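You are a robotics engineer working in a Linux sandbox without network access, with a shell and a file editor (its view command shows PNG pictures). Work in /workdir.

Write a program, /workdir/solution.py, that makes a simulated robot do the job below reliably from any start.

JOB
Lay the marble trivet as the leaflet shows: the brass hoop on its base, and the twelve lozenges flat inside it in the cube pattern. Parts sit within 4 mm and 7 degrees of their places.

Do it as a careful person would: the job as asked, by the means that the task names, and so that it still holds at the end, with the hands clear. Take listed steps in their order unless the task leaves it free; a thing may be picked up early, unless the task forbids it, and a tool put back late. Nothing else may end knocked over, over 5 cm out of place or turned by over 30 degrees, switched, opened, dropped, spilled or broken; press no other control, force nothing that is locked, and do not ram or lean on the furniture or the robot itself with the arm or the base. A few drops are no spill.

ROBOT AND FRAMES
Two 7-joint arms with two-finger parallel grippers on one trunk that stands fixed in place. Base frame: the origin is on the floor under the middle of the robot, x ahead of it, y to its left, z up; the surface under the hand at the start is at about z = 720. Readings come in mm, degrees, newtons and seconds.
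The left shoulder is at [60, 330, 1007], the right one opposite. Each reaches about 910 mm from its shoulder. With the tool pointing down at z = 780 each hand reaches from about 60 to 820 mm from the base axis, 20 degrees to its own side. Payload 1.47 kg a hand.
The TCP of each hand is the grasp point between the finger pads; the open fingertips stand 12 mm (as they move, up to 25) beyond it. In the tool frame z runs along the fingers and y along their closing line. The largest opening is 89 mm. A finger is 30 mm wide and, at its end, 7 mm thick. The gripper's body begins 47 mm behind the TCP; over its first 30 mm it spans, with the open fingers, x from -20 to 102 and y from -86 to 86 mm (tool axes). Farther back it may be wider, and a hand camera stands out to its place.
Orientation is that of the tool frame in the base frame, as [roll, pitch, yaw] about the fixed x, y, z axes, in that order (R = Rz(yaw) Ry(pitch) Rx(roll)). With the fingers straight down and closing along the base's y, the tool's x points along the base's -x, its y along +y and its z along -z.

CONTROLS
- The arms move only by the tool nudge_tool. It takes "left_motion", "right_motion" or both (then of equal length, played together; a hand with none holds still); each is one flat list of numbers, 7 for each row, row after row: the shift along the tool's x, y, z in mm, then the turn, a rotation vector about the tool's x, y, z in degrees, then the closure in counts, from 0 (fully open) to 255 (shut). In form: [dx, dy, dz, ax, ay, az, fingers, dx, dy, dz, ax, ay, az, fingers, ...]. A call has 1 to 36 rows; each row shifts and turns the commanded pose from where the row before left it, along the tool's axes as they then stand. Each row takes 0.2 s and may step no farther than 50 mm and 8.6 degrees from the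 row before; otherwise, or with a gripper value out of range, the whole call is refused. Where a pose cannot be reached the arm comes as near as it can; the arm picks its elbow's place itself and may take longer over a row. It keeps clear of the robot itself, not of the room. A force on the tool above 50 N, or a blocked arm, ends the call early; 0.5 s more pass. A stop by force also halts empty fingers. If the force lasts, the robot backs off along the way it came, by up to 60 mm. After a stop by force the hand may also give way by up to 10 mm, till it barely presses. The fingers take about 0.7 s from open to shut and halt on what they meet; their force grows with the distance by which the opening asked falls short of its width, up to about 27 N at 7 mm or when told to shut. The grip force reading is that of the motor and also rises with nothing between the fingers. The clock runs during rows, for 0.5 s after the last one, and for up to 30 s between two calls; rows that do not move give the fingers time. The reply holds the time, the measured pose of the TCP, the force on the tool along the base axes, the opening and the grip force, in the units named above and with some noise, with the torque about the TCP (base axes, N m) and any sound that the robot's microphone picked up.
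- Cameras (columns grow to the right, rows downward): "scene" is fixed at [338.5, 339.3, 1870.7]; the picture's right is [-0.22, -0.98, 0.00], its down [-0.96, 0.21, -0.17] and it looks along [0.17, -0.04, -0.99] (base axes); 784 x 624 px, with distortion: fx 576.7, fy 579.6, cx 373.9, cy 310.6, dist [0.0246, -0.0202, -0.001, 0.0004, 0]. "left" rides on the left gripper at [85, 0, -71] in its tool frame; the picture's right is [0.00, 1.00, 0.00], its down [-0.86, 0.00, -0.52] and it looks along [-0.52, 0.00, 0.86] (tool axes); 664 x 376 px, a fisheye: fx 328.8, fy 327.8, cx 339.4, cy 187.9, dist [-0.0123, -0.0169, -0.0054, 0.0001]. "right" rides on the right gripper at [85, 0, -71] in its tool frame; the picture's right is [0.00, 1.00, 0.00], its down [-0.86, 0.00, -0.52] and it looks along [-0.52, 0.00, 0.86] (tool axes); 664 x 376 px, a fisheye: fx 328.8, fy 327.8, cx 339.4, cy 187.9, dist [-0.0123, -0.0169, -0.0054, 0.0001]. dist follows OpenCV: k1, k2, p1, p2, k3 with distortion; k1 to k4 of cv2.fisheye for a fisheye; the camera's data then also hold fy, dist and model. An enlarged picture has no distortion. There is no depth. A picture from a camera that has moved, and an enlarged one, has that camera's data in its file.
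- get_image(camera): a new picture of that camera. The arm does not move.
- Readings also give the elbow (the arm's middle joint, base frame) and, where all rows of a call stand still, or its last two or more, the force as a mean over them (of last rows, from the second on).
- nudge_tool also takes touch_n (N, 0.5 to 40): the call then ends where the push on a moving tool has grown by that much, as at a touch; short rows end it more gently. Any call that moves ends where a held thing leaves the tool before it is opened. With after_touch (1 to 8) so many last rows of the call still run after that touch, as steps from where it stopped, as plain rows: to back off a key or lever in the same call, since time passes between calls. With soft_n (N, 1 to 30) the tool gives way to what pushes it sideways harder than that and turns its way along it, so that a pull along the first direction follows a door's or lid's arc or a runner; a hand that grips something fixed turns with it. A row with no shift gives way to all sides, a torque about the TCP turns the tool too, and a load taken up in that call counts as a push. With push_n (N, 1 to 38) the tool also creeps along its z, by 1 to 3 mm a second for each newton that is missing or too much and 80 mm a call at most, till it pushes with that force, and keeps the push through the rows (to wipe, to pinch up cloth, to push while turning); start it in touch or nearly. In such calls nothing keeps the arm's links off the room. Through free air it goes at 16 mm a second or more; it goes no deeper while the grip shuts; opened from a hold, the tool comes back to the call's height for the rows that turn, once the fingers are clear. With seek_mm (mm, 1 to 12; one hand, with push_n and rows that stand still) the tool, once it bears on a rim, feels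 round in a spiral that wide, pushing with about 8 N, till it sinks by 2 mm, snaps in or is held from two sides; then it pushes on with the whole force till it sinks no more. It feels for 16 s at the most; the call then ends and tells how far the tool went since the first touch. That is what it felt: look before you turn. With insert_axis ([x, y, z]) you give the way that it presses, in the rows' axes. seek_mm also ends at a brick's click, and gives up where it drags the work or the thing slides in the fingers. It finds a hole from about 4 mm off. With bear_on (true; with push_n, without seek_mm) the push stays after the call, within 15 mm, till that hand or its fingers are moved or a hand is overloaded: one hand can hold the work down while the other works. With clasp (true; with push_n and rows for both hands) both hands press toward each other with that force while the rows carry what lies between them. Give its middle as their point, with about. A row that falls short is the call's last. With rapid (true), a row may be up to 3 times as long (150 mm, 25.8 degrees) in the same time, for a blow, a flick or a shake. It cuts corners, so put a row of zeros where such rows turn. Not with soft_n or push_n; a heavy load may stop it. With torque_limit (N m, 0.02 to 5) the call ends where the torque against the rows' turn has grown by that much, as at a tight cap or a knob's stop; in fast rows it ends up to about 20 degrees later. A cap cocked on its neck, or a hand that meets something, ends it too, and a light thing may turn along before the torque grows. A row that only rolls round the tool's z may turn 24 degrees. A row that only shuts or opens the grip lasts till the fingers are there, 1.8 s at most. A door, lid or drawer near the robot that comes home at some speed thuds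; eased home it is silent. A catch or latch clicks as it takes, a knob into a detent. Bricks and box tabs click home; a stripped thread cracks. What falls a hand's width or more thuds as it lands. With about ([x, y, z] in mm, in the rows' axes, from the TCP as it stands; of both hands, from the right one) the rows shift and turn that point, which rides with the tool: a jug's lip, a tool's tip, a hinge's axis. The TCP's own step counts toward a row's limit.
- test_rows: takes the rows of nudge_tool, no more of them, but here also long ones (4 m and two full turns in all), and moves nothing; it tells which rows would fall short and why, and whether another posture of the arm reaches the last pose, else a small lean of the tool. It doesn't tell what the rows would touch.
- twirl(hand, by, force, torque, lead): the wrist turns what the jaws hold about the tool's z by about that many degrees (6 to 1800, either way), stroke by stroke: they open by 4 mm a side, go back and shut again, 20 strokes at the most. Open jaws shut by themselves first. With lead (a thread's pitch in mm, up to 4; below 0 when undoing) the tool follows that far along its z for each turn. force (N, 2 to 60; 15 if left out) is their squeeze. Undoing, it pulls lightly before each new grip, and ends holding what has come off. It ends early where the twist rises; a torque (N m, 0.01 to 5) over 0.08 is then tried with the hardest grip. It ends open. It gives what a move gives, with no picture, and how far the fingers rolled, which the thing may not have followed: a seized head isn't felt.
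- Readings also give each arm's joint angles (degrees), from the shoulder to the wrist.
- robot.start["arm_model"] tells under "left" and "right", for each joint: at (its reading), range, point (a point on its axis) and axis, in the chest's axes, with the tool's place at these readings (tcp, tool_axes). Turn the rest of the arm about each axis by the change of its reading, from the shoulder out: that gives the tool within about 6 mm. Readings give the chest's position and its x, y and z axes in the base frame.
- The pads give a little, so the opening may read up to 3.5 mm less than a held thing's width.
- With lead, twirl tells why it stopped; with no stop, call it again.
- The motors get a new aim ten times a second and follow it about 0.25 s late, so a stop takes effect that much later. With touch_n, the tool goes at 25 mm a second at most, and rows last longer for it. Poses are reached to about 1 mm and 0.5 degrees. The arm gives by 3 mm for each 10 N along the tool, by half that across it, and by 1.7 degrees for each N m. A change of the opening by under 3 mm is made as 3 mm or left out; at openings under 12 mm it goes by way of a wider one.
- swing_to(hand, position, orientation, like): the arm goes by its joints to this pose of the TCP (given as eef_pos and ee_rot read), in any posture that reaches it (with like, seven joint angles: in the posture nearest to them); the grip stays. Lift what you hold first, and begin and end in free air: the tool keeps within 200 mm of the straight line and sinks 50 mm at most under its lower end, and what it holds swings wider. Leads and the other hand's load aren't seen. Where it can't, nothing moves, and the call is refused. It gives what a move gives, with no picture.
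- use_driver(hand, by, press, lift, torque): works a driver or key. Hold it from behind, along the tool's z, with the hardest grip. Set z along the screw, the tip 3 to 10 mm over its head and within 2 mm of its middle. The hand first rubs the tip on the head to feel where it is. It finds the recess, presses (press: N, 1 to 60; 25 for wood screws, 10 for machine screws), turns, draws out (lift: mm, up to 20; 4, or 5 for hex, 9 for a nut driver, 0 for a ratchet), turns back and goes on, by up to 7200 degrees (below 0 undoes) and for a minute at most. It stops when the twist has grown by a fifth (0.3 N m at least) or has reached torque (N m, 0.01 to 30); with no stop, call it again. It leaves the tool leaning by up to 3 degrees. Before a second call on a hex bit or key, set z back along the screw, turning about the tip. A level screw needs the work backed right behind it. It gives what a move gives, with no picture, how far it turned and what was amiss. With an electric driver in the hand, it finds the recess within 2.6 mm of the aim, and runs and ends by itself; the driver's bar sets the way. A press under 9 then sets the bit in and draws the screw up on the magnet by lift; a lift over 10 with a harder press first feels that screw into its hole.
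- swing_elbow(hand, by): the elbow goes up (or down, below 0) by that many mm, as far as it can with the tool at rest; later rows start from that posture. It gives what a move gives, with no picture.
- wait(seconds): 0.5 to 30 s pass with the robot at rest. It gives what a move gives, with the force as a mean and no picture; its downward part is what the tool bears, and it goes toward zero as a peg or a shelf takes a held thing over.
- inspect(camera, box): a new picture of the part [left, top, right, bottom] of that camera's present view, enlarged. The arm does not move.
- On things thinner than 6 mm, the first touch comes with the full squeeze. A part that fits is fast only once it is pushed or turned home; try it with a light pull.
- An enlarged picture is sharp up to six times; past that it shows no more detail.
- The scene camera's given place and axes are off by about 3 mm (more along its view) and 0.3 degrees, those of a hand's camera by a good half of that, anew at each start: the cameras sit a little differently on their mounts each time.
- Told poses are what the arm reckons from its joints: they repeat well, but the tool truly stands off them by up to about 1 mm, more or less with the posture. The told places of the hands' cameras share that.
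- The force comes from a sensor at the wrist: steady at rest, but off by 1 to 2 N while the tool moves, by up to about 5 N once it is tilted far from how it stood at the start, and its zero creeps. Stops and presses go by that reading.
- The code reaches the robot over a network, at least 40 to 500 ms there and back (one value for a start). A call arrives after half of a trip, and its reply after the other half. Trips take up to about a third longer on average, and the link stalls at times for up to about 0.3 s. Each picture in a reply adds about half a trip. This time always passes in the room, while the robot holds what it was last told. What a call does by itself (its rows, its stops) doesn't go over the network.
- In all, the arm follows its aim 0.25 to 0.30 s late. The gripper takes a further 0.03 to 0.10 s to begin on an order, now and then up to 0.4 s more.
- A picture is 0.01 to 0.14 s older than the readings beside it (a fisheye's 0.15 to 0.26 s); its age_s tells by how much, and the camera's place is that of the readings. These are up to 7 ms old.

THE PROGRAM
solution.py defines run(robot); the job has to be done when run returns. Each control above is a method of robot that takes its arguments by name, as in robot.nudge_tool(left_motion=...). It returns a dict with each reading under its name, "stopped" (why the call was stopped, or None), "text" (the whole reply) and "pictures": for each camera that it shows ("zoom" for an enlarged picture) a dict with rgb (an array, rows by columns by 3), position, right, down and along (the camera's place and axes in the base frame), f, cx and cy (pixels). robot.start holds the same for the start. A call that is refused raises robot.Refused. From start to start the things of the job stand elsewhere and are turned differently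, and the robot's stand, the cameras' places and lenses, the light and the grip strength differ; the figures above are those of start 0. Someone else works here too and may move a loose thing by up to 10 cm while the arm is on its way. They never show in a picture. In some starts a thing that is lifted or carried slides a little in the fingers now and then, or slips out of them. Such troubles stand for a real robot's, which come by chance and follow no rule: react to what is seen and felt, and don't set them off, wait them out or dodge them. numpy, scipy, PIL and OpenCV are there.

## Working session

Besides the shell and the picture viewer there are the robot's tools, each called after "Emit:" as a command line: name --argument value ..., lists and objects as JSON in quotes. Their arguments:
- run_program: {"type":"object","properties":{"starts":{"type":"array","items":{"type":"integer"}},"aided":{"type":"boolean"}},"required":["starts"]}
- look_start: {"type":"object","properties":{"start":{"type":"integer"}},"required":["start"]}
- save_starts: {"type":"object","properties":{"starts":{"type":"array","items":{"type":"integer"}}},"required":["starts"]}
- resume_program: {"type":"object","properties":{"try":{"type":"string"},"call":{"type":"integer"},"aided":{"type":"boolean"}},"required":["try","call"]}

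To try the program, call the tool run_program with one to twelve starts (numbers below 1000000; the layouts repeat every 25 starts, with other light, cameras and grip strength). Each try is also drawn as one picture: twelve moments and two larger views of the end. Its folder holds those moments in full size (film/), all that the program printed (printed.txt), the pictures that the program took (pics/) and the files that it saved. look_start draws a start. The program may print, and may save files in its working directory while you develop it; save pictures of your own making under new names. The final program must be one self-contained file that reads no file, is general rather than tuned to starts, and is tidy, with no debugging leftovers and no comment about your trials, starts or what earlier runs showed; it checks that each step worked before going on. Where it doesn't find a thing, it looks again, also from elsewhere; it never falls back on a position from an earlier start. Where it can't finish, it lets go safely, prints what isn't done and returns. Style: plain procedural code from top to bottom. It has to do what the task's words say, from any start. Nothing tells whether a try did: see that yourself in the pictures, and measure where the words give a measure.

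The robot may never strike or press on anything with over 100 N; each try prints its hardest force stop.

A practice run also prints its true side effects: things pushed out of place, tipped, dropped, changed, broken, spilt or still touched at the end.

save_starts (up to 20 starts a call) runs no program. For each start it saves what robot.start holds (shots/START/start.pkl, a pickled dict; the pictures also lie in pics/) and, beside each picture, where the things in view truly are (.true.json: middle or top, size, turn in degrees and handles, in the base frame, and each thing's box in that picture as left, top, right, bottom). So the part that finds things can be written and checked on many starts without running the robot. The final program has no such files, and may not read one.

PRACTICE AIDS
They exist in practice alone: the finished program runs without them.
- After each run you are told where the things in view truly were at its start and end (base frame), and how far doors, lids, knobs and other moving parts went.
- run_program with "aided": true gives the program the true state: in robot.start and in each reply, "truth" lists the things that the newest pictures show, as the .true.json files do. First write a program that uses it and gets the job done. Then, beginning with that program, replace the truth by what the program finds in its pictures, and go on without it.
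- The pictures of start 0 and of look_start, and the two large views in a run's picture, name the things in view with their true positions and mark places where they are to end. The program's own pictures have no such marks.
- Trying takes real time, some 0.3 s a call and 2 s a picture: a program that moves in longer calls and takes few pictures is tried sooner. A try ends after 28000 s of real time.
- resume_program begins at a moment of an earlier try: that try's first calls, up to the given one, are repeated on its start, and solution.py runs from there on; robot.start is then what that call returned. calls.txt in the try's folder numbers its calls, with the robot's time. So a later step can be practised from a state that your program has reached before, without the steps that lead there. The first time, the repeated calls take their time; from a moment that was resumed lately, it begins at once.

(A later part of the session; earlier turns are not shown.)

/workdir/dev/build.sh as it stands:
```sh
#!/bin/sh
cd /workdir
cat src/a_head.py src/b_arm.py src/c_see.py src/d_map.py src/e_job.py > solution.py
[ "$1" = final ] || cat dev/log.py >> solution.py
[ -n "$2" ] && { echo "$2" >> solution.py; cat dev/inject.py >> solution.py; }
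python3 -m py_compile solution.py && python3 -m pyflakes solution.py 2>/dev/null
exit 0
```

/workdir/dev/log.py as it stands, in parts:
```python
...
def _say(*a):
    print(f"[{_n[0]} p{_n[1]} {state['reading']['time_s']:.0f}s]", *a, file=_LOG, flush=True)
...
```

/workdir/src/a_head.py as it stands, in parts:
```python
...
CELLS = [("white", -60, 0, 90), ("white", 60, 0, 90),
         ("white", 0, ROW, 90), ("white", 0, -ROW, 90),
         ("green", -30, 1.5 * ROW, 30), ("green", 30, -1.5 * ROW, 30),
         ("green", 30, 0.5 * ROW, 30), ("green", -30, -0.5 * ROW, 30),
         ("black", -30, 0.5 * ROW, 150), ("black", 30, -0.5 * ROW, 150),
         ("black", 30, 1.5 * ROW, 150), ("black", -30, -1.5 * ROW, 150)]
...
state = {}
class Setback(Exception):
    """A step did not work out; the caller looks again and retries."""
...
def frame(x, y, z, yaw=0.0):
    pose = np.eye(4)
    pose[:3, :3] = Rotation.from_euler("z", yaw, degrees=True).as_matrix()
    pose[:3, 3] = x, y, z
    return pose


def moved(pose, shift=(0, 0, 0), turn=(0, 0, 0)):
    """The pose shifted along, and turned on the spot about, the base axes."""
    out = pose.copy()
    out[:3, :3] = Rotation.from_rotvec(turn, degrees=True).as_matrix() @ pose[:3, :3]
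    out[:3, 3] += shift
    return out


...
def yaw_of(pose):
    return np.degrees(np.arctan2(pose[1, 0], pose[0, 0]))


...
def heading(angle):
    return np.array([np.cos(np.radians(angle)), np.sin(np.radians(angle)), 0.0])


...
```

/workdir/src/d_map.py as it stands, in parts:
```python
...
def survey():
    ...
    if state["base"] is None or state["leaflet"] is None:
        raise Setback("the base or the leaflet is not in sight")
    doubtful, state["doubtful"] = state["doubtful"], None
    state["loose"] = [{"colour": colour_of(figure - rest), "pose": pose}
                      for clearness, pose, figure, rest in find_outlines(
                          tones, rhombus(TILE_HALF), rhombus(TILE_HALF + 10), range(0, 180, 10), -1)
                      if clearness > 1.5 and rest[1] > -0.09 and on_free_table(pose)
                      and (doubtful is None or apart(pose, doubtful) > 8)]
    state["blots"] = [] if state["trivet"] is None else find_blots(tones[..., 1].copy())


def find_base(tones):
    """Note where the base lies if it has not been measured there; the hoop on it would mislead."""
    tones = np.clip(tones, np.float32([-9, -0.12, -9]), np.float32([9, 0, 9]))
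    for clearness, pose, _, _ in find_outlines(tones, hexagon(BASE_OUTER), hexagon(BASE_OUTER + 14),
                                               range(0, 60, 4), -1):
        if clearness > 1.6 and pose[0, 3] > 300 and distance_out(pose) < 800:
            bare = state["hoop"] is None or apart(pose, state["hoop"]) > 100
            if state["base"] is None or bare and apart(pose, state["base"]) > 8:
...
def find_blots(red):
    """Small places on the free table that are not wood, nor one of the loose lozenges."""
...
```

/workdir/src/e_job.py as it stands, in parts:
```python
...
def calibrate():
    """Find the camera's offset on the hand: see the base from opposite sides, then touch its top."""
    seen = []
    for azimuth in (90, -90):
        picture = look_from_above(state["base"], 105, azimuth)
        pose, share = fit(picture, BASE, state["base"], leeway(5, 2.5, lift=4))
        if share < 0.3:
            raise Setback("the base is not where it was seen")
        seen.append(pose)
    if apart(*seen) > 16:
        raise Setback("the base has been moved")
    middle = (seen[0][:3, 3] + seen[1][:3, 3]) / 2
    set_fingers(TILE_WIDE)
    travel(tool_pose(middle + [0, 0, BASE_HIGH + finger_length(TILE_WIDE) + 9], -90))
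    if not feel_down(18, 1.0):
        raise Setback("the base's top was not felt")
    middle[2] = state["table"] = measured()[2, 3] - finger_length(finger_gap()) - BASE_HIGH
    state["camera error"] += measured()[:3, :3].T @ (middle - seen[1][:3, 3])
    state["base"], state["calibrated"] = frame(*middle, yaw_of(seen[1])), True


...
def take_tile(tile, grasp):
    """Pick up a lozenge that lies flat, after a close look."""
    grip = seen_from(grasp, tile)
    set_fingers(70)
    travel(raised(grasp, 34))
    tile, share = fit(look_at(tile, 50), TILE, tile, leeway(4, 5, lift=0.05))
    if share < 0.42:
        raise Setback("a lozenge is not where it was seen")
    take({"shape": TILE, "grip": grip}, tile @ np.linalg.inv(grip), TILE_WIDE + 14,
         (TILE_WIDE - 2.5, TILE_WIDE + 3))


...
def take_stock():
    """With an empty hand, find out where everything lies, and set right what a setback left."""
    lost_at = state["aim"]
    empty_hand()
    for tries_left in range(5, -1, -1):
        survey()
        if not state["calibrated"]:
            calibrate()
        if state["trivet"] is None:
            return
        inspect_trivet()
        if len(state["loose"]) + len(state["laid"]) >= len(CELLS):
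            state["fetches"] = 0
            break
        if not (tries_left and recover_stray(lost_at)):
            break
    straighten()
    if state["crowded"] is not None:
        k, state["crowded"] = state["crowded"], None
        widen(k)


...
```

Emit:
run_program --starts '[13,14]' --aided true

```text
start 13: the program ran to its end; ended at 307 s after 238 calls; force stops 0; side effects: none; picture: runs/022_start13/film.png
truly, at the start (base frame, mm): brass hoop middle [580.0, 606.0, 726.0], turned 86.0 degrees; marble lozenge middle [413.0, 106.0, 725.0], turned 97.0 degrees; marble lozenge middle [496.0, 280.0, 725.0], turned -43.0 degrees; marble lozenge middle [724.0, 68.0, 725.0], turned -25.0 degrees; marble lozenge middle [591.0, 186.0, 725.0], turned 78.0 degrees; marble lozenge middle [463.0, 193.0, 725.0], turned -172.0 degrees; marble lozenge middle [702.0, 482.0, 725.0], turned -74.0 degrees; marble lozenge middle [704.0, -105.0, 725.0], turned -140.0 degrees; marble lozenge middle [779.0, 441.0, 725.0], turned 100.0 degrees; marble lozenge middle [535.0, -92.0, 725.0], turned 25.0 degrees; marble lozenge middle [754.0, 618.0, 725.0], turned 27.0 degrees; marble lozenge middle [531.0, -13.0, 725.0], turned -170.0 degrees; marble lozenge middle [836.0, -4.0, 725.0], turned 84.0 degrees; trivet base middle [655.0, 330.0, 726.0], turned -90.0 degrees
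truly, at the end (base frame, mm): brass hoop middle [655.0, 330.0, 733.0], turned 30.0 degrees; marble lozenge middle [413.0, 106.0, 725.0], turned 97.0 degrees; marble lozenge middle [655.0, 389.0, 737.0], turned 1.0 degrees; marble lozenge middle [724.0, 68.0, 725.0], turned -25.0 degrees; marble lozenge middle [702.0, 482.0, 725.0], turned -74.0 degrees; marble lozenge middle [704.0, -105.0, 725.0], turned -140.0 degrees; marble lozenge middle [779.0, 441.0, 725.0], turned 100.0 degrees; marble lozenge middle [535.0, -92.0, 725.0], turned 25.0 degrees; marble lozenge middle [754.0, 618.0, 725.0], turned 27.0 degrees; marble lozenge middle [531.0, -13.0, 725.0], turned -170.0 degrees; marble lozenge middle [836.0, -4.0, 725.0], turned 84.0 degrees; trivet base middle [655.0, 330.0, 726.0], turned -90.0 degrees; leaflet middle [948.0, 328.0, 853.0], turned -90.0 degrees
Setback: injected hoop tiles
Setback: injected hoop part
Setback: injected hoop cock
Setback: injected hoop cock
Not done: all cells are filled, but their colours don't look like the leaflet's.

start 14: the program ran to its end; ended at 337 s after 278 calls; force stops 0; side effects: none; picture: runs/022_start14/film.png
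truly, at the start (base frame, mm): brass hoop middle [568.0, 625.0, 726.0], turned 137.0 degrees; marble lozenge middle [393.0, 147.0, 725.0], turned -80.0 degrees; marble lozenge middle [534.0, 445.0, 725.0], turned -104.0 degrees; marble lozenge middle [744.0, 125.0, 725.0], turned 95.0 degrees; marble lozenge middle [600.0, 234.0, 725.0], turned -29.0 degrees; marble lozenge middle [482.0, 348.0, 725.0], turned 78.0 degrees; marble lozenge middle [798.0, 451.0, 725.0], turned -74.0 degrees; marble lozenge middle [447.0, -29.0, 725.0], turned 101.0 degrees; marble lozenge middle [800.0, 739.0, 725.0], turned 82.0 degrees; marble lozenge middle [633.0, 0.0, 725.0], turned -39.0 degrees; marble lozenge middle [747.0, 609.0, 725.0], turned -20.0 degrees; marble lozenge middle [771.0, 220.0, 725.0], turned 179.0 degrees; marble lozenge middle [526.0, 133.0, 725.0], turned -164.0 degrees; trivet base middle [655.0, 380.0, 726.0], turned -90.0 degrees
truly, at the end (base frame, mm): brass hoop middle [655.0, 380.0, 733.0], turned 90.0 degrees; marble lozenge middle [393.0, 147.0, 725.0], turned -80.0 degrees; marble lozenge middle [656.0, 440.0, 737.0], turned -180.0 degrees; marble lozenge middle [744.0, 125.0, 725.0], turned 95.0 degrees; marble lozenge middle [600.0, 234.0, 725.0], turned -29.0 degrees; marble lozenge middle [482.0, 348.0, 725.0], turned 78.0 degrees; marble lozenge middle [798.0, 451.0, 725.0], turned -74.0 degrees; marble lozenge middle [447.0, -29.0, 725.0], turned 101.0 degrees; marble lozenge middle [800.0, 739.0, 725.0], turned 82.0 degrees; marble lozenge middle [633.0, 0.0, 725.0], turned -39.0 degrees; marble lozenge middle [747.0, 609.0, 725.0], turned -20.0 degrees; marble lozenge middle [771.0, 220.0, 725.0], turned 179.0 degrees; marble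 lozenge middle [526.0, 133.0, 725.0], turned -164.0 degrees; trivet base middle [655.0, 380.0, 726.0], turned -90.0 degrees; leaflet middle [945.0, 380.0, 853.0], turned -89.0 degrees
Setback: injected hoop tiles
Setback: injected hoop part
Setback: injected hoop cock
Setback: injected hoop cock
Not done: all cells are filled, but their colours don't look like the leaflet's.
```

```bash
cd /workdir; for r in runs/022_*; do echo $r; grep "INJECT\|SETBACK in lay\|SETBACK in take_st\|fit take_hoop\|hoop_is_seated\|<< survey\|<< take \|<< calib\|>> set_down" $r/log.txt | sed "s/<< survey ('([^)]*)', /survey /; s/, '[wgb][0-9].*//; s/ d \[.*share/ share/; s/\([0-9]\.[0-9]\)[0-9]/\1/g" | cut -c1-130; done
```

```text
runs/022_start13
[22 p4 29s] survey '(652.0 330.0 720.0 yaw 28.0 tilt 0.0)', '(578.0 604.0 720.0 yaw 24.0 tilt 0.0)'
[36 p6 53s] << calibrate (array([ 2.3, -0.1, -2.5]), np.float64(720.091119075373))
[43 p7 62s] fit take_hoop HOOP (579.5 605.4 720.5 yaw 25.4 tilt 0.2) share 0.7
[46 p8 66s] fit take_hoop HOOP (579.5 605.5 720.5 yaw 25.4 tilt 0.3) share 0.8
[50 p8 72s] << take (3.2, 17.9, [-0.0, 0.0, -0.0])
[55 p9 77s] INJECT hoop tiles (543.9 498.9 720.1 yaw 29.8 tilt 0.0)
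[56 p9 78s] SETBACK in lay_hoop injected hoop tiles
[78 p13 103s] survey '(654.6 329.5 720.1 yaw 29.8 tilt 0.0)', '(542.0 502.0 720.1 yaw 28.0 tilt 0.0)'
[82 p14 110s] fit take_hoop HOOP (542.5 501.6 720.7 yaw 29.1 tilt 0.2) share 0.7
[85 p15 114s] fit take_hoop HOOP (542.8 501.6 720.3 yaw 29.2 tilt 0.3) share 0.7
[89 p15 120s] << take (3.2, 17.5, [-0.1, -0.1, 0.0])
[95 p16 126s] INJECT hoop part (630.4 257.8 720.1 yaw 29.8 tilt 0.0)
[96 p16 129s] SETBACK in lay_hoop injected hoop part
[116 p20 152s] survey '(654.6 329.5 720.1 yaw 29.8 tilt 0.0)', '(632.0 252.0 720.1 yaw 24.0 tilt 0.0)'
[122 p21 161s] fit take_hoop HOOP (633.0 256.0 731.9 yaw 25.0 tilt 0.8) share 0.7
[125 p22 165s] fit take_hoop HOOP (632.8 256.0 732.0 yaw 24.9 tilt 0.9) share 0.8
[129 p22 171s] << take (3.2, 17.8, [0.0, 0.0, -0.0])
[133 p23 175s] INJECT hoop cock (648.8 334.3 720.1 yaw 29.8 tilt 0.0)
[134 p23 176s] SETBACK in lay_hoop injected hoop cock
[156 p27 202s] survey '(654.6 329.5 720.1 yaw 29.8 tilt 0.0)', '(644.0 334.0 720.1 yaw 32.0 tilt 0.0)'
[161 p28 211s] fit take_hoop HOOP (642.6 336.6 729.7 yaw 30.6 tilt 3.9) share 0.7
[164 p29 215s] fit take_hoop HOOP (642.9 336.5 729.7 yaw 30.6 tilt 3.9) share 0.7
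[170 p29 223s] << take (3.2, 17.8, [-0.1, -0.1, 0.0])
[175 p30 228s] INJECT hoop cock (649.9 335.3 720.1 yaw 29.8 tilt 0.0)
[176 p30 229s] SETBACK in lay_hoop injected hoop cock
[197 p34 253s] survey '(654.6 329.5 720.1 yaw 29.8 tilt 0.0)', '(658.0 328.0 720.1 yaw 32.0 tilt 0.0)'
[202 p35 262s] fit hoop_is_seated HOOP (654.9 329.2 727.4 yaw 30.1 tilt 0.2) share 0.8
[211 p36 275s] << take (33.5, 19.7, [-0.0, -0.0, 0.0])
runs/022_start14
[22 p4 28s] survey '(652.0 382.0 720.0 yaw 28.0 tilt 0.0)', '(568.0 626.0 720.0 yaw 16.0 tilt 0.0)'
[36 p6 52s] << calibrate (array([-0.3,  0.1,  0.8]), np.float64(720.456047524697))
[42 p7 60s] fit take_hoop HOOP (568.4 624.8 720.8 yaw 17.1 tilt 0.0) share 0.8
[45 p8 64s] fit take_hoop HOOP (568.3 624.6 720.8 yaw 17.0 tilt 0.0) share 0.9
[49 p8 70s] << take (3.2, 25.7, [0.0, 0.0, 0.0])
[53 p9 74s] INJECT hoop tiles (599.3 568.9 720.4 yaw 29.9 tilt 0.0)
[54 p9 76s] SETBACK in lay_hoop injected hoop tiles
[77 p13 102s] survey '(655.2 380.0 720.4 yaw 29.9 tilt 0.0)', '(598.0 570.0 720.4 yaw 32.0 tilt 0.0)'
[81 p14 108s] fit take_hoop HOOP (599.4 570.3 720.7 yaw 30.5 tilt 0.1) share 0.8
[84 p15 112s] fit take_hoop HOOP (599.4 570.1 720.3 yaw 30.5 tilt 0.2) share 0.8
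[88 p15 118s] << take (2.8, 25.6, [-0.1, -0.0, 0.0])
[93 p16 123s] INJECT hoop part (637.6 425.1 720.4 yaw 29.9 tilt 0.0)
[94 p16 124s] SETBACK in lay_hoop injected hoop part
[116 p20 149s] survey '(655.2 380.0 720.4 yaw 29.9 tilt 0.0)', '(638.0 422.0 720.4 yaw 32.0 tilt 0.0)'
[120 p21 156s] fit take_hoop HOOP (637.4 424.5 729.8 yaw 34.5 tilt 6.5) share 0.8
[123 p22 159s] fit take_hoop HOOP (637.1 425.1 729.2 yaw 34.5 tilt 6.7) share 0.8
[127 p22 165s] << take (2.8, 25.6, [-0.0, -0.1, -0.0])
[132 p23 169s] INJECT hoop cock (650.2 383.7 720.4 yaw 29.9 tilt 0.0)
[133 p23 171s] SETBACK in lay_hoop injected hoop cock
[154 p27 194s] survey '(655.2 380.0 720.4 yaw 29.9 tilt 0.0)', '(652.0 378.0 720.4 yaw 32.0 tilt 0.0)'
[159 p28 201s] fit hoop_is_seated HOOP (650.0 380.5 732.4 yaw 32.4 tilt 3.8) share 0.8
[162 p29 203s] fit take_hoop HOOP (650.1 380.5 732.4 yaw 32.4 tilt 3.8) share 0.8
[165 p30 207s] fit take_hoop HOOP (650.2 380.7 732.1 yaw 32.4 tilt 4.1) share 0.8
[169 p30 212s] << take (2.8, 24.9, [-0.0, -0.0, 0.0])
[175 p31 218s] INJECT hoop cock (644.9 385.6 720.4 yaw 29.9 tilt 0.0)
[176 p31 219s] SETBACK in lay_hoop injected hoop cock
[197 p35 243s] survey '(655.2 380.0 720.4 yaw 29.9 tilt 0.0)', '(648.0 384.0 720.4 yaw 32.0 tilt 0.0)'
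[202 p36 251s] fit take_hoop HOOP (644.4 385.2 732.4 yaw 33.6 tilt 4.2) share 0.8
[205 p37 255s] fit take_hoop HOOP (644.2 385.3 731.9 yaw 33.6 tilt 4.3) share 0.8
[209 p37 262s] << take (3.2, 25.0, [-0.0, -0.0, 0.0])
[239 p42 290s] fit hoop_is_seated HOOP (655.4 380.1 727.8 yaw 29.9 tilt 0.1) share 0.8
[248 p43 302s] << take (33.5, 26.9, [0.0, -0.0, 0.0])
```

```bash
cd /workdir; dev/build.sh dev 'SEED = 3; PLAN = {0: "trivet", 3: "cell", 4: "tile", 5: "trivet", 6: "offset", 7: "offset", 10: "cell", 11: "trivet"}'
```

```text
(no output)
```

Emit:
run_program --starts '[24,13]' --aided true

```text
start 24: the program ran to its end; ended at 2354 s after 1424 calls; force stops 0; side effects: none; picture: runs/023_start24/film.png
truly, at the start (base frame, mm): brass hoop middle [542.0, 662.0, 726.0], turned -140.0 degrees; marble lozenge middle [538.0, 85.0, 725.0], turned -180.0 degrees; marble lozenge middle [509.0, 373.0, 725.0], turned -75.0 degrees; marble lozenge middle [760.0, 101.0, 725.0], turned -18.0 degrees; marble lozenge middle [520.0, 235.0, 725.0], turned -160.0 degrees; marble lozenge middle [616.0, 137.0, 725.0], turned 89.0 degrees; marble lozenge middle [720.0, 543.0, 725.0], turned 54.0 degrees; marble lozenge middle [388.0, 134.0, 725.0], turned -62.0 degrees; marble lozenge middle [477.0, 469.0, 725.0], turned -116.0 degrees; marble lozenge middle [619.0, -15.0, 725.0], turned 32.0 degrees; marble lozenge middle [793.0, 736.0, 725.0], turned 113.0 degrees; marble lozenge middle [678.0, 225.0, 725.0], turned -167.0 degrees; marble lozenge middle [432.0, 5.0, 725.0], turned 90.0 degrees; trivet base middle [655.0, 380.0, 726.0], turned -90.0 degrees
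truly, at the end (base frame, mm): brass hoop middle [655.0, 381.0, 733.0], turned -150.0 degrees; marble lozenge middle [603.0, 351.0, 737.0], turned -59.0 degrees; marble lozenge middle [655.0, 441.0, 737.0], turned -179.0 degrees; marble lozenge middle [604.0, 411.0, 737.0], turned 59.0 degrees; marble lozenge middle [707.0, 410.0, 737.0], turned -60.0 degrees; marble lozenge middle [656.0, 320.0, 737.0], turned 1.0 degrees; marble lozenge middle [638.0, 351.0, 737.0], turned 62.0 degrees; marble lozenge middle [690.0, 380.0, 737.0], turned 0.0 degrees; marble lozenge middle [707.0, 350.0, 737.0], turned -119.0 degrees; marble lozenge middle [673.0, 351.0, 737.0], turned 121.0 degrees; marble lozenge middle [621.0, 381.0, 737.0], turned 1.0 degrees; marble lozenge middle [673.0, 412.0, 737.0], turned -119.0 degrees; marble lozenge middle [639.0, 410.0, 737.0], turned 121.0 degrees; trivet base middle [655.0, 380.0, 726.0], turned -90.0 degrees; leaflet middle [898.0, 390.0, 853.0], turned -86.0 degrees
Setback: injected trivet
Setback: injected cell
Setback: injected tile
Setback: stopped (left hand): the held thing left the tool; the commanded pose is now the measured one
Setback: injected trivet
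Setback: stopped in row 3 (left hand): the held thing left the tool; the commanded pose is now the measured one
Setback: injected cell
Setback: injected trivet
The trivet is laid.

start 13: the program ran to its end; ended at 1989 s after 1527 calls; force stops 0; side effects: none; picture: runs/023_start13/film.png
truly, at the start (base frame, mm): brass hoop middle [580.0, 606.0, 726.0], turned 86.0 degrees; marble lozenge middle [413.0, 106.0, 725.0], turned 97.0 degrees; marble lozenge middle [496.0, 280.0, 725.0], turned -43.0 degrees; marble lozenge middle [724.0, 68.0, 725.0], turned -25.0 degrees; marble lozenge middle [591.0, 186.0, 725.0], turned 78.0 degrees; marble lozenge middle [463.0, 193.0, 725.0], turned -172.0 degrees; marble lozenge middle [702.0, 482.0, 725.0], turned -74.0 degrees; marble lozenge middle [704.0, -105.0, 725.0], turned -140.0 degrees; marble lozenge middle [779.0, 441.0, 725.0], turned 100.0 degrees; marble lozenge middle [535.0, -92.0, 725.0], turned 25.0 degrees; marble lozenge middle [754.0, 618.0, 725.0], turned 27.0 degrees; marble lozenge middle [531.0, -13.0, 725.0], turned -170.0 degrees; marble lozenge middle [836.0, -4.0, 725.0], turned 84.0 degrees; trivet base middle [655.0, 330.0, 726.0], turned -90.0 degrees
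truly, at the end (base frame, mm): brass hoop middle [655.0, 330.0, 733.0], turned 90.0 degrees; marble lozenge middle [707.0, 360.0, 737.0], turned 120.0 degrees; marble lozenge middle [655.0, 391.0, 737.0], turned 0.0 degrees; marble lozenge middle [706.0, 302.0, 737.0], turned 60.0 degrees; marble lozenge middle [672.0, 301.0, 737.0], turned 120.0 degrees; marble lozenge middle [655.0, 271.0, 737.0], turned 180.0 degrees; marble lozenge middle [636.0, 300.0, 737.0], turned -120.0 degrees; marble lozenge middle [619.0, 330.0, 737.0], turned 179.0 degrees; marble lozenge middle [672.0, 361.0, 737.0], turned 59.0 degrees; marble lozenge middle [638.0, 361.0, 737.0], turned 120.0 degrees; marble lozenge middle [688.0, 332.0, 737.0], turned -1.0 degrees; marble lozenge middle [604.0, 361.0, 737.0], turned -120.0 degrees; marble lozenge middle [602.0, 300.0, 737.0], turned 120.0 degrees; trivet base middle [655.0, 330.0, 726.0], turned -90.0 degrees; leaflet middle [948.0, 328.0, 853.0], turned -90.0 degrees
Setback: the hoop is not where it was seen
Setback: injected trivet
Setback: stopped (left hand): the held thing left the tool; the commanded pose is now the measured one
Setback: injected tile
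Setback: injected trivet
Setback: a lozenge does not go into its cell
Setback: stopped (left hand): the held thing left the tool; the commanded pose is now the measured one
Setback: stopped (left hand): the held thing left the tool; the commanded pose is now the measured one
Setback: injected cell
Setback: a fallen lozenge was not caught
Setback: injected trivet
Setback: no black lozenge is in sight
The trivet is laid.
```

```bash
cd /workdir; cat > dev/story.sh <<'E'
#!/bin/sh
# compact story: only what differs from a plain lay
python3 - "$1" <<'P'
import re,sys
out=[];last=''
for l in open(f'/workdir/runs/{sys.argv[1]}/log.txt'):
    m=re.match(r'\[(\d+) p(\d+) (\d+)s\] (.*)',l)
    if not m: continue
    n,p,t,s=m.groups()
    s=re.sub(r' tilt 0\.\d+','',s); s=re.sub(r'(\d)\.\d+',r'\1',s) if not s.startswith(('<< touch','unknown')) else s
    s=s.replace(' yaw','').replace('(left hand)','')
    w=None
    if s.startswith('INJECT'): w='\n'+f'p{p} '+s
    elif re.match('SETBACK in (take_stock|lay_tile|lay_hoop)',s) and 'injected' not in s: w='\n'+f'p{p} SETBACK '+s.split(' ',3)[3][:48].replace('stopped','').replace('the held thing left the tool','SLIP')
    elif s.startswith('<< survey'): w='S%d'%len(re.findall(r'[wgb]\d+,',s))
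    elif s.startswith('unknown'): w=f'p{p}?'+s.split()[-1]
    elif s.startswith('>> fetch_stray'): w='fetch'+s[14:]
    elif s.startswith('<< touch_top'):
        h=float(s.split()[-1])
        if last.startswith('fetch') or not -1.2<h<0.6: w=f'h={h:.1f}'
    elif s.startswith('>> insert_tile'): w='I'+s.split()[-1]
    elif re.match('>> (slide|lift_off|widen|sort_in|set_down|shift_laid)',s): w=s.split()[1]+(s.split()[2] if 'shift' in s else '')
    elif s.startswith('<< belongs'): w=s.split()[-1]
    elif s.startswith('SOUND'): w=s[:80]
    if w: out.append(w); last=w
print(' '.join(out))
P
E
dev/story.sh 023_start24; echo; dev/story.sh 023_start13; grep -m3 -B1 -A1 "fit take_hoop" runs/023_start13/log.txt | cut -c1-170
```

```text
S12 
p14 INJECT trivet (651 419 727 -6) S11 p20?0.7 fetch (648 422 738 176) h=-0.3 sort_in True set_down S12 I0 I1 I2 slide set_down 
p41 INJECT cell (616 375 732 5) S8 p47?0.71 fetch (624 376 738 4) h=-0.2 sort_in True set_down S9 I3 
p59 INJECT tile (486 448 720 93) S6 p65?0.62 fetch (484 430 726 88) h=8.4 slide S7 p71?0.56 fetch (476 483 726 64) h=-0.1 slide S8 slide I4 
p77 SETBACK  : SLIP; the comm S8 slide I4 
p87 INJECT trivet (633 338 727 -107) S6 p93?0.31 fetch (631 343 738 56) h=8.5 lift_off 
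p93 SETBACK  in row 3 : SLIP; S6 p99?0.4 fetch (626 344 738 68) h=6.5 slide S6 p105?0.4 fetch (626 348 738 72) h=6.1 lift_off set_down S7 shift_laid3 slide shift_laid3 slide shift_laid3 slide shift_laid3 slide I5 
p119 INJECT offset 9 I6 shift_laid6 slide shift_laid3 slide shift_laid3 slide 
p126 INJECT offset 8 I7 shift_laid3 slide I8 shift_laid4 slide I9 shift_laid9 slide 
p141 INJECT cell (704 350 732 60) S1 p147?0.24 fetch (706 350 732 60) h=-0.2 sort_in True shift_laid9 slide S1 set_down 
p156 INJECT trivet (698 364 727 52) S0 p162?0.41 fetch (697 364 738 52) h=9.8 lift_off set_down S1 I11 shift_laid3 slide

S12 
p8 SETBACK the hoop is not where it was seen S12 
p20 INJECT trivet (646 298 727 52) S10 p26?0.71 fetch (646 302 738 52) h=-0.4 sort_in True set_down S12 I0 I1 set_down I2 set_down 
p48 SETBACK  : SLIP; the comm S9 I3 
p58 INJECT tile (523 -76 720 20) S6 p64?0.51 fetch (530 -11 726 8) h=-0.3 slide S8 I4 shift_laid2 slide slide set_down 
p76 INJECT trivet (708 337 727 -54) S6 p82?0.48 fetch (711 333 738 124) h=9.6 lift_off set_down S6 p88?0.62 fetch (767 436 738 100) h=-0.5 slide S7 I5 
p98 INJECT offset 9 I6 
p108 SETBACK a lozenge does not go into its cell set_down S6 widen shift_laid1 slide shift_laid2 slide I6 
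p120 INJECT offset 8 I7 
p120 SETBACK  : SLIP; the comm S4 p126?0.17 p127?0.62 fetch (701 484 726 108) h=-0.4 slide S5 I7 
p133 SETBACK  : SLIP; the comm S5 I7 set_down I8 I9 shift_laid1 slide shift_laid1 slide set_down 
p155 INJECT cell (711 301 732 56) S1 p161?0.15 fetch (706 299 732 59) h=6.2 lift_off 
p161 SETBACK a fallen lozenge was not caught S1 p167?0.22 fetch (706 299 732 59) h=-0.4 sort_in True shift_laid6 slide S1 
p175 INJECT trivet (707 258 727 83) S0 p181?0.3 fetch (602 359 732 59) h=-inf 
p181 SETBACK no black lozenge is in sight S0 p187?0.33 fetch (715 268 738 76) h=9.4 slide S1 I11
[36 p6 51s] >> lay_hoop
[43 p7 61s] fit take_hoop HOOP (579.05 605.48 720.69 yaw 25.46 tilt 0.19) d [1.05 1.48 0.69] [-0.17  0.08  1.46] share 0.76
[46 p8 64s] fit take_hoop HOOP (578.38 605.48 720.72 yaw 25.81 tilt 0.50) d [-0.66 -0.01  0.03] [-0.13  0.32  0.35] share 0.10
[46 p8 64s] SETBACK in lay_hoop the hoop is not where it was seen
--
[69 p12 92s] >> lay_hoop
[73 p13 99s] fit take_hoop HOOP (568.66 523.47 720.84 yaw 28.12 tilt 0.19) d [ 2.66 -0.53  0.74] [-0.1   0.16  0.12] share 0.77
[76 p14 103s] fit take_hoop HOOP (568.73 523.90 720.60 yaw 28.14 tilt 0.23) d [ 0.06  0.43 -0.24] [-0.05  0.01  0.02] share 0.79
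```

```bash
cd /workdir; grep -n "shift_laid 3\|<< measure_laid\|INJECT" runs/023_start24/log.txt | awk '/INJECT trivet \(633/{f=1} f' | python3 -c "
import sys,re
for i,l in enumerate(sys.stdin):
    if i>26: break
    m=re.search(r'\] (.*)',l); s=m.group(1); p=re.search(r'p\d+',l).group(0)
    if 'measure_laid' in s: print(p,'  ',' '.join(x.replace(' ','') for x in re.findall(r'[23468]: \(\[[^\]]*\]',s)))
    else: print(p,s[:60])
"; echo; cat runs/0{17,18,19,20,23}_*/log.txt | grep "measure_held TILE" | python3 -c "
import sys,re,numpy as np
R=[]
for l in sys.stdin:
    m=re.search(r'd \[(.*?)\] \[(.*?)\] share (.*)',l); R.append([*map(float,(m[1]+' '+m[2]+' '+m[3]).split())])
R=np.array(R); np.set_printoptions(precision=2,suppress=True)
a,b=R[0::2],R[1::2]
print(len(a),np.percentile(a,[0,1,50,99,100],axis=0)); print((b[:,6]>a[:,6]+0.05).sum()); print(b[b[:,6]>a[:,6]+0.05])"
```

```text
p87 INJECT trivet (633.29 338.59 727.18 yaw -107.28 tilt 0.00)
p92    2:([-0.23,0.7,0.35] 3:([-0.81,-0.06,0.98] 4:([-0.99,0.08,0.44]
p98    2:([-0.27,0.64,0.19] 3:([-3.22,-1.2,4.38] 4:([-0.92,-0.,0.27]
p104    2:([-0.3,0.78,0.16] 3:([-8.33,-2.14,12.03] 4:([-0.95,0.11,0.36]
p110    2:([-0.39,0.75,0.11] 3:([-8.47,-1.73,12.08] 4:([-0.99,0.04,0.39]
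p110 >> shift_laid 3 (0.00 -34.64 5.00 yaw 90.00 tilt 0.00)
p111    2:([-0.4,0.77,0.1] 4:([-1.02,0.14,0.18] 3:([-1.63,-0.41,4.04]
p111 >> shift_laid 3 (0.00 -34.64 5.00 yaw 90.00 tilt 0.00)
p112    2:([-0.4,0.8,0.09] 4:([-1.02,0.13,0.31] 3:([-0.98,-0.74,4.06]
p112 >> shift_laid 3 (0.00 -34.64 5.00 yaw 90.00 tilt 0.00)
p113    2:([-0.44,0.77,0.06] 4:([-1.03,0.12,0.31] 3:([-2.03,0.78,3.56]
p113 >> shift_laid 3 (0.00 -34.64 5.00 yaw 90.00 tilt 0.00)
p114    2:([-0.43,0.78,0.06] 4:([-1.03,0.1,0.26] 3:([-0.16,0.5,1.48]
p118    2:([-0.43,0.78,0.06] 4:([-1.03,0.1,0.26] 3:([-0.16,0.5,1.48]
p118    2:([-0.43,0.78,0.06] 4:([-1.03,0.1,0.26] 3:([-0.14,0.46,1.58]
p119 INJECT offset 9
p122    2:([-0.43,0.78,0.06] 4:([-1.03,0.1,0.26] 3:([-0.14,0.46,1.58] 6:([-2.47,-1.19,0.13]
p122    2:([-0.49,1.02,-0.07] 4:([-1.03,0.1,0.26] 3:([-0.14,0.46,1.58] 6:([-2.47,-1.19,0.13]
p123    2:([-0.54,0.97,0.35] 4:([-1.17,0.13,0.5] 3:([-1.,-0.42,2.27] 6:([-0.18,-0.27,0.19]
p123 >> shift_laid 3 (0.00 -34.64 5.00 yaw 90.00 tilt 0.00)
p124    2:([-0.56,0.95,0.36] 4:([-1.2,0.11,0.44] 6:([-0.23,-0.31,0.25] 3:([-1.09,0.32,2.18]
p124 >> shift_laid 3 (0.00 -34.64 5.00 yaw 90.00 tilt 0.00)
p125    2:([-0.59,0.93,0.37] 4:([-1.19,0.12,0.4] 6:([-0.19,-0.33,0.48] 3:([-1.01,0.06,1.96]
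p126 INJECT offset 8
p129    2:([-0.59,0.93,0.37] 4:([-1.19,0.12,0.4] 6:([-0.19,-0.33,0.48] 3:([-1.01,0.06,1.96]
p129    2:([-0.59,0.93,0.37] 4:([-1.19,0.12,0.4] 6:([-0.19,-0.33,0.48] 3:([-1.53,0.96,1.3]
p129 >> shift_laid 3 (0.00 -34.64 5.00 yaw 90.00 tilt 0.00)

161 [[-1.44 -0.93 -0.77 -0.11 -0.38 -0.47  0.55]
 [-0.92 -0.58 -0.71 -0.09 -0.23 -0.33  0.57]
 [-0.21 -0.09 -0.16 -0.01  0.2  -0.02  0.68]
 [ 0.39  0.59  0.17  0.06  0.52  0.27  0.78]
 [ 0.64  0.68  0.36  0.09  0.62  0.46  0.8 ]]
0
[]
```

```bash
cd /workdir; cat > dev/shares.py <<'E'
import re,sys,glob,collections,numpy as np
T=collections.defaultdict(lambda:collections.defaultdict(list))
for f in sys.argv[1:]:
    run=f.split('start')[-1].strip('/')
    for l in open(f+'/log.txt'):
        m=re.search(r'\] fit (\w+) (\w+) .*share (.*)',l)
        if m: T[m[1]+' '+m[2]][run].append(float(m[3]))
for k,v in T.items():
    print(f'{k:22s}',' '.join(f'{r}:{min(x)*100:.0f}/{np.median(x)*100:.0f}' for r,x in v.items()))
E
python3 dev/shares.py runs/017_* runs/018_* runs/019_* runs/021_* runs/023_*
```

```text
calibrate BASE         3:62/63 4:66/67 22:60/61 6:57/58 12:54/56 5:59/60 1:54/55 13:60/60 14:65/66 20:63/66 7:62/63 9:63/63 24:59/59
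take_hoop HOOP         3:81/81 4:88/88 22:75/76 6:71/71 12:68/68 5:71/74 1:69/69 13:10/76 14:84/88 20:88/90 7:83/86 9:83/85 24:76/76
measure_held HOOP      3:72/73 4:78/80 22:47/66 6:46/66 12:58/64 5:42/66 1:58/62 13:68/74 14:85/86 20:85/86 7:80/82 9:79/80 24:68/70
lay_hoop BASE          3:58/62 4:67/70 22:63/67 6:55/69 12:52/55 5:57/70 1:56/58 13:58/65 14:73/74 20:66/68 7:61/72 9:69/74 24:57/59
lay_hoop HOOP          3:76/76 4:87/87
take_tile TILE         3:52/66 4:61/74 22:59/62 6:50/59 12:47/60 5:49/60 13:54/62 24:52/60
measure_held TILE      3:62/68 4:68/74 22:62/65 6:57/63 12:55/60 5:58/62 13:64/70 24:60/64
measure_trivet TRIV    3:45/56 4:57/67 22:46/57 6:40/59 12:50/66 5:56/65 13:44/61 24:46/62
check_tile TOP         3:48/65 4:57/70
hoop_is_seated HOOP    22:78/78 6:74/74 12:74/74 5:75/75 1:80/80 13:78/80 14:81/81 20:80/80 7:81/81 9:88/88 24:86/86
measure_laid TOP       22:25/62 6:41/64 12:45/58 5:56/64 13:44/67 24:42/65
fetch_stray TOP        22:15/63 6:27/56 12:70/70 5:67/67
find_stray TILE        12:71/71 5:75/75 13:71/75 24:44/76
sort_in TOP            13:69/72 24:62/64
```

```bash
cd /workdir; cat > dev/ed.py <<'E'
def edit(f,pairs):
    s=open('/workdir/src/'+f).read()
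    for a,b in pairs:
        assert s.count(a)==1,(f,a,s.count(a))
        s=s.replace(a,b)
    open('/workdir/src/'+f,'w').write(s)
def between(f,a,b):
    s=open('/workdir/src/'+f).read(); i=s.index(a); return s[i:s.index(b,i)]
E
python3 - <<'E'
exec(open('dev/ed.py').read())
edit('d_map.py',[
('''    state["blots"] = [] if state["trivet"] is None else find_blots(tones[..., 1].copy())
''','''    state["blots"] = [] if state["trivet"] is None else find_blots(tones[..., 1].copy())
    if max(colour_counts()) > 4 and state["surveys"] % 3:
        raise Setback("too many lozenges seem to be of one colour")


def colour_counts():
    """How many lozenges of each colour are accounted for."""
    colours = [part["colour"] for part in state["loose"]] + [CELLS[k][0] for k in state["laid"]]
    return [colours.count(colour) for colour in ("white", "green", "black")]
''')])
edit('e_job.py',[
('if len(state["loose"]) + len(state["laid"]) >= len(CELLS):','if min(colour_counts()) >= 4:'),
('''    if share < 0.42:
        raise Setback("a lozenge is not where it was seen")''','''    if share < 0.36:
        raise Setback("a lozenge is not where it was seen")'''),
('''    state["base"], state["calibrated"] = frame(*middle, yaw_of(seen[1])), True
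''','''    state["base"], state["base share"] = frame(*middle, yaw_of(seen[1])), share
    state["calibrated"] = True
'''),
('''        if share < 0.3:
            raise Setback("the base is not where it was seen")
        state["base"], seat''','''        if share < 0.75 * state["base share"]:
            state["calibrated"] = False
            raise Setback("the base is not where it was seen")
        state["base"], seat'''),
])
E
cat >> dev/inject.py <<'E'
if "BASES" in globals():
    _th = take_hoop
    _bases = list(BASES)
    def take_hoop():
        _th()
        if _bases:
            d, a = _bases.pop(0)
            state["base"] = moved(state["base"], d * heading(a), (0, 0, d / 5))
            _say("INJECT base", d, a)
E
dev/build.sh dev 'SEED = 3; PLAN = {}; STOP_AT = 1; BASES = [(70, 200), (18, 90), (12, 150), (7, 30)]'
```

```text
(no output)
```

Emit:
run_program --starts '[1,8]' --aided true

```text
start 1: the program ran to its end; ended at 443 s after 328 calls; force stops 0; side effects: none; picture: runs/024_start1/film.png
truly, at the start (base frame, mm): brass hoop middle [577.0, 591.0, 726.0], turned -71.0 degrees; marble lozenge middle [696.0, -68.0, 725.0], turned 159.0 degrees; marble lozenge middle [441.0, 276.0, 725.0], turned -66.0 degrees; marble lozenge middle [469.0, -10.0, 725.0], turned 26.0 degrees; marble lozenge middle [381.0, 154.0, 725.0], turned -24.0 degrees; marble lozenge middle [719.0, 155.0, 725.0], turned 167.0 degrees; marble lozenge middle [810.0, 680.0, 725.0], turned 10.0 degrees; marble lozenge middle [521.0, 158.0, 725.0], turned 110.0 degrees; marble lozenge middle [731.0, 322.0, 725.0], turned -108.0 degrees; marble lozenge middle [582.0, 31.0, 725.0], turned 99.0 degrees; marble lozenge middle [722.0, 534.0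, 725.0], turned -90.0 degrees; marble lozenge middle [678.0, 43.0, 725.0], turned 34.0 degrees; marble lozenge middle [581.0, -80.0, 725.0], turned -162.0 degrees; trivet base middle [605.0, 330.0, 726.0], turned -90.0 degrees
truly, at the end (base frame, mm): brass hoop middle [605.0, 330.0, 733.0], turned 90.0 degrees; marble lozenge middle [696.0, -68.0, 725.0], turned 159.0 degrees; marble lozenge middle [605.0, 390.0, 737.0], turned 180.0 degrees; marble lozenge middle [469.0, -10.0, 725.0], turned 26.0 degrees; marble lozenge middle [381.0, 154.0, 725.0], turned -24.0 degrees; marble lozenge middle [719.0, 155.0, 725.0], turned 167.0 degrees; marble lozenge middle [810.0, 680.0, 725.0], turned 10.0 degrees; marble lozenge middle [521.0, 158.0, 725.0], turned 110.0 degrees; marble lozenge middle [731.0, 322.0, 725.0], turned -108.0 degrees; marble lozenge middle [582.0, 31.0, 725.0], turned 99.0 degrees; marble lozenge middle [722.0, 534.0, 725.0], turned -90.0 degrees; marble lozenge middle [678.0, 43.0, 725.0], turned 34.0 degrees; marble lozenge middle [581.0, -80.0, 725.0], turned -162.0 degrees; trivet base middle [605.0, 330.0, 726.0], turned -90.0 degrees; leaflet middle [888.0, 285.0, 853.0], turned -91.0 degrees
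Setback: the base is not where it was seen
Setback: the base is not where it was seen
Setback: the base is not where it was seen
Not done: all cells are filled, but their colours don't look like the leaflet's.

start 8: the program ran to its end; ended at 324 s after 260 calls; force stops 0; side effects: none; picture: runs/024_start8/film.png
truly, at the start (base frame, mm): brass hoop middle [594.0, 604.0, 726.0], turned -9.0 degrees; marble lozenge middle [626.0, -61.0, 725.0], turned -15.0 degrees; marble lozenge middle [586.0, 178.0, 725.0], turned 91.0 degrees; marble lozenge middle [420.0, 86.0, 725.0], turned 52.0 degrees; marble lozenge middle [691.0, 54.0, 725.0], turned -90.0 degrees; marble lozenge middle [499.0, 250.0, 725.0], turned -4.0 degrees; marble lozenge middle [762.0, 484.0, 725.0], turned 139.0 degrees; marble lozenge middle [526.0, -100.0, 725.0], turned 11.0 degrees; marble lozenge middle [793.0, 347.0, 725.0], turned -117.0 degrees; marble lozenge middle [511.0, 87.0, 725.0], turned -4.0 degrees; marble lozenge middle [757.0, 614.0, 725.0], turned 178.0 degrees; marble lozenge middle [530.0, 377.0, 725.0], turned 86.0 degrees; marble lozenge middle [772.0, -4.0, 725.0], turned 42.0 degrees; trivet base middle [655.0, 330.0, 726.0], turned -90.0 degrees
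truly, at the end (base frame, mm): brass hoop middle [655.0, 330.0, 733.0], turned -150.0 degrees; marble lozenge middle [626.0, -61.0, 725.0], turned -15.0 degrees; marble lozenge middle [656.0, 390.0, 737.0], turned 0.0 degrees; marble lozenge middle [691.0, 54.0, 725.0], turned -90.0 degrees; marble lozenge middle [499.0, 250.0, 725.0], turned -4.0 degrees; marble lozenge middle [762.0, 484.0, 725.0], turned 139.0 degrees; marble lozenge middle [526.0, -100.0, 725.0], turned 11.0 degrees; marble lozenge middle [793.0, 347.0, 725.0], turned -117.0 degrees; marble lozenge middle [757.0, 614.0, 725.0], turned 178.0 degrees; marble lozenge middle [530.0, 377.0, 725.0], turned 86.0 degrees; marble lozenge middle [772.0, -4.0, 725.0], turned 42.0 degrees; trivet base middle [655.0, 330.0, 726.0], turned -90.0 degrees; leaflet middle [939.0, 310.0, 853.0], turned -90.0 degrees
Setback: the base is not where it was seen
Setback: the base is not where it was seen
Not done: all cells are filled, but their colours don't look like the leaflet's.
```

```bash
cd /workdir; for r in runs/024_*; do echo $r; grep "INJECT\|SETBACK in lay\|SETBACK in take_st\|lay_hoop BASE\|hoop_is_seated\|<< survey\|<< calib\|>> set_down" $r/log.txt | sed "s/<< survey ('([^)]*)', /survey /; s/, '[wgb][0-9].*//; s/ d \[.*share/ share/; s/\([0-9]\.[0-9]\)[0-9] /\1 /g; s/ tilt 0.00*//g" | cut -c1-110; done
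```

```text
runs/024_start1
[22 p4 31s] survey '(600.0 334.0 720.0 yaw 28.0)', '(574.0 592.0 720.0 yaw 48.0)'
[36 p6 56s] << calibrate (array([-3.3,  1.3,  4. ]), np.float64(719.5070386282619))
[61 p8 86s] INJECT base 70 200
[70 p10 94s] fit lay_hoop BASE (533.0 306.1 719.5 yaw 43.6) share 0.28
[70 p10 94s] SETBACK in lay_hoop the base is not where it was seen
[71 p10 96s] >> set_down
[98 p14 133s] survey '(600.0 330.0 719.5 yaw 32.0)', '(426.0 466.0 719.5 yaw 52.0)'
[112 p16 157s] << calibrate (array([-3.13,  1.44,  4.  ]), np.float64(719.439201036601))
[125 p18 177s] INJECT base 18 90
[133 p20 184s] fit lay_hoop BASE (603.8 339.0 719.4 yaw 29.8) share 0.28
[133 p20 184s] SETBACK in lay_hoop the base is not where it was seen
[134 p20 186s] >> set_down
[164 p24 225s] survey '(602.0 332.0 719.4 yaw 28.0)', '(560.0 540.0 719.4 yaw 8.0)'
[178 p26 249s] << calibrate (array([-3.28,  1.38,  3.91]), np.float64(719.5833949886892))
[191 p28 268s] INJECT base 12 150
[199 p30 275s] fit lay_hoop BASE (593.9 334.3 719.5 yaw 31.2) share 0.34
[199 p30 275s] SETBACK in lay_hoop the base is not where it was seen
[200 p30 277s] >> set_down
[228 p34 314s] survey '(602.0 332.0 719.5 yaw 32.0)', '(426.0 436.0 719.5 yaw 8.0)'
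[242 p36 338s] << calibrate (array([-3.1 ,  1.23,  3.98]), np.float64(719.5833949886892))
[255 p38 357s] INJECT base 7 30
[263 p40 365s] fit lay_hoop BASE (603.6 329.8 719.5 yaw 29.9) share 0.55
[266 p41 369s] fit lay_hoop BASE (602.5 328.6 719.5 yaw 30.0) share 0.50
[269 p42 372s] fit lay_hoop BASE (604.0 329.9 719.5 yaw 29.81) share 0.63
[292 p43 396s] fit hoop_is_seated HOOP (603.1 329.6 726.6 yaw 29.7 tilt 0.48) share 0.72
runs/024_start8
[22 p4 27s] survey '(650.0 332.0 720.0 yaw 28.0)', '(592.0 604.0 720.0 yaw 52.0)'
[36 p6 50s] << calibrate (array([ 2.02,  0.89, -4.83]), np.float64(720.2833949886892))
[50 p8 69s] INJECT base 70 200
[58 p10 77s] fit lay_hoop BASE (577.0 298.2 720.2 yaw 43.9) share 0.31
[58 p10 77s] SETBACK in lay_hoop the base is not where it was seen
[59 p10 78s] >> set_down
[86 p14 113s] survey '(652.0 330.0 720.2 yaw 28.0)', '(590.0 510.0 720.2 yaw 52.0)'
[100 p16 136s] << calibrate (array([ 2.14,  0.78, -4.6 ]), np.float64(720.1070386282619))
[113 p18 155s] INJECT base 18 90
[120 p20 161s] fit lay_hoop BASE (655.1 336.3 720.1 yaw 30.0) share 0.37
[120 p20 161s] SETBACK in lay_hoop the base is not where it was seen
[121 p20 162s] >> set_down
[151 p24 200s] survey '(654.0 330.0 720.1 yaw 32.0)', '(620.0 542.0 720.1 yaw 8.0)'
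[165 p26 222s] << calibrate (array([ 1.95,  0.79, -4.92]), np.float64(720.1833949886892))
[186 p28 247s] INJECT base 12 150
[193 p30 252s] fit lay_hoop BASE (655.4 329.6 720.1 yaw 30.01) share 0.71
[196 p31 255s] fit lay_hoop BASE (655.4 329.4 720.1 yaw 30.2) share 0.68
[199 p32 257s] fit lay_hoop BASE (655.3 329.6 720.1 yaw 30.0) share 0.71
[222 p33 280s] fit hoop_is_seated HOOP (654.6 329.8 727.6 yaw 29.9 tilt 0.28) share 0.81
```

```bash
cd /workdir; ls runs/023_start13 runs/023_start13/film | head -40; dev/build.sh final; awk 'length>105{print FILENAME":"FNR": "length}' src/*.py; python3 - <<'E'
import re,ast
s=open('/workdir/solution.py').read()
t=ast.parse(s)
names=[n.name for n in t.body if isinstance(n,ast.FunctionDef)]+[x.id for n in t.body if isinstance(n,ast.Assign) for tt in n.targets for x in ast.walk(tt) if isinstance(x,ast.Name)]
print([n for n in names if len(re.findall(r'\b'+n+r'\b',s))<2]); print(len(s.splitlines()))
E
```

```text
runs/023_start13:
calls.txt
film
film.png
fits.pkl
log.txt
pics
printed.txt
solution.py
strays.pkl

runs/023_start13/film:
00_0s.png
01_45s.png
02_120s.png
03_190s.png
04_296s.png
05_454s.png
06_691s.png
07_854s.png
08_1052s.png
09_1295s.png
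10_1769s.png
11_1989s.png
src/c_see.py:162: 106
src/d_map.py:129: 112
src/d_map.py:143: 108
src/e_job.py:274: 106
src/e_job.py:465: 106
src/e_job.py:474: 106
src/e_job.py:498: 108
src/e_job.py:511: 107
src/e_job.py:513: 109
['run']
1368
```

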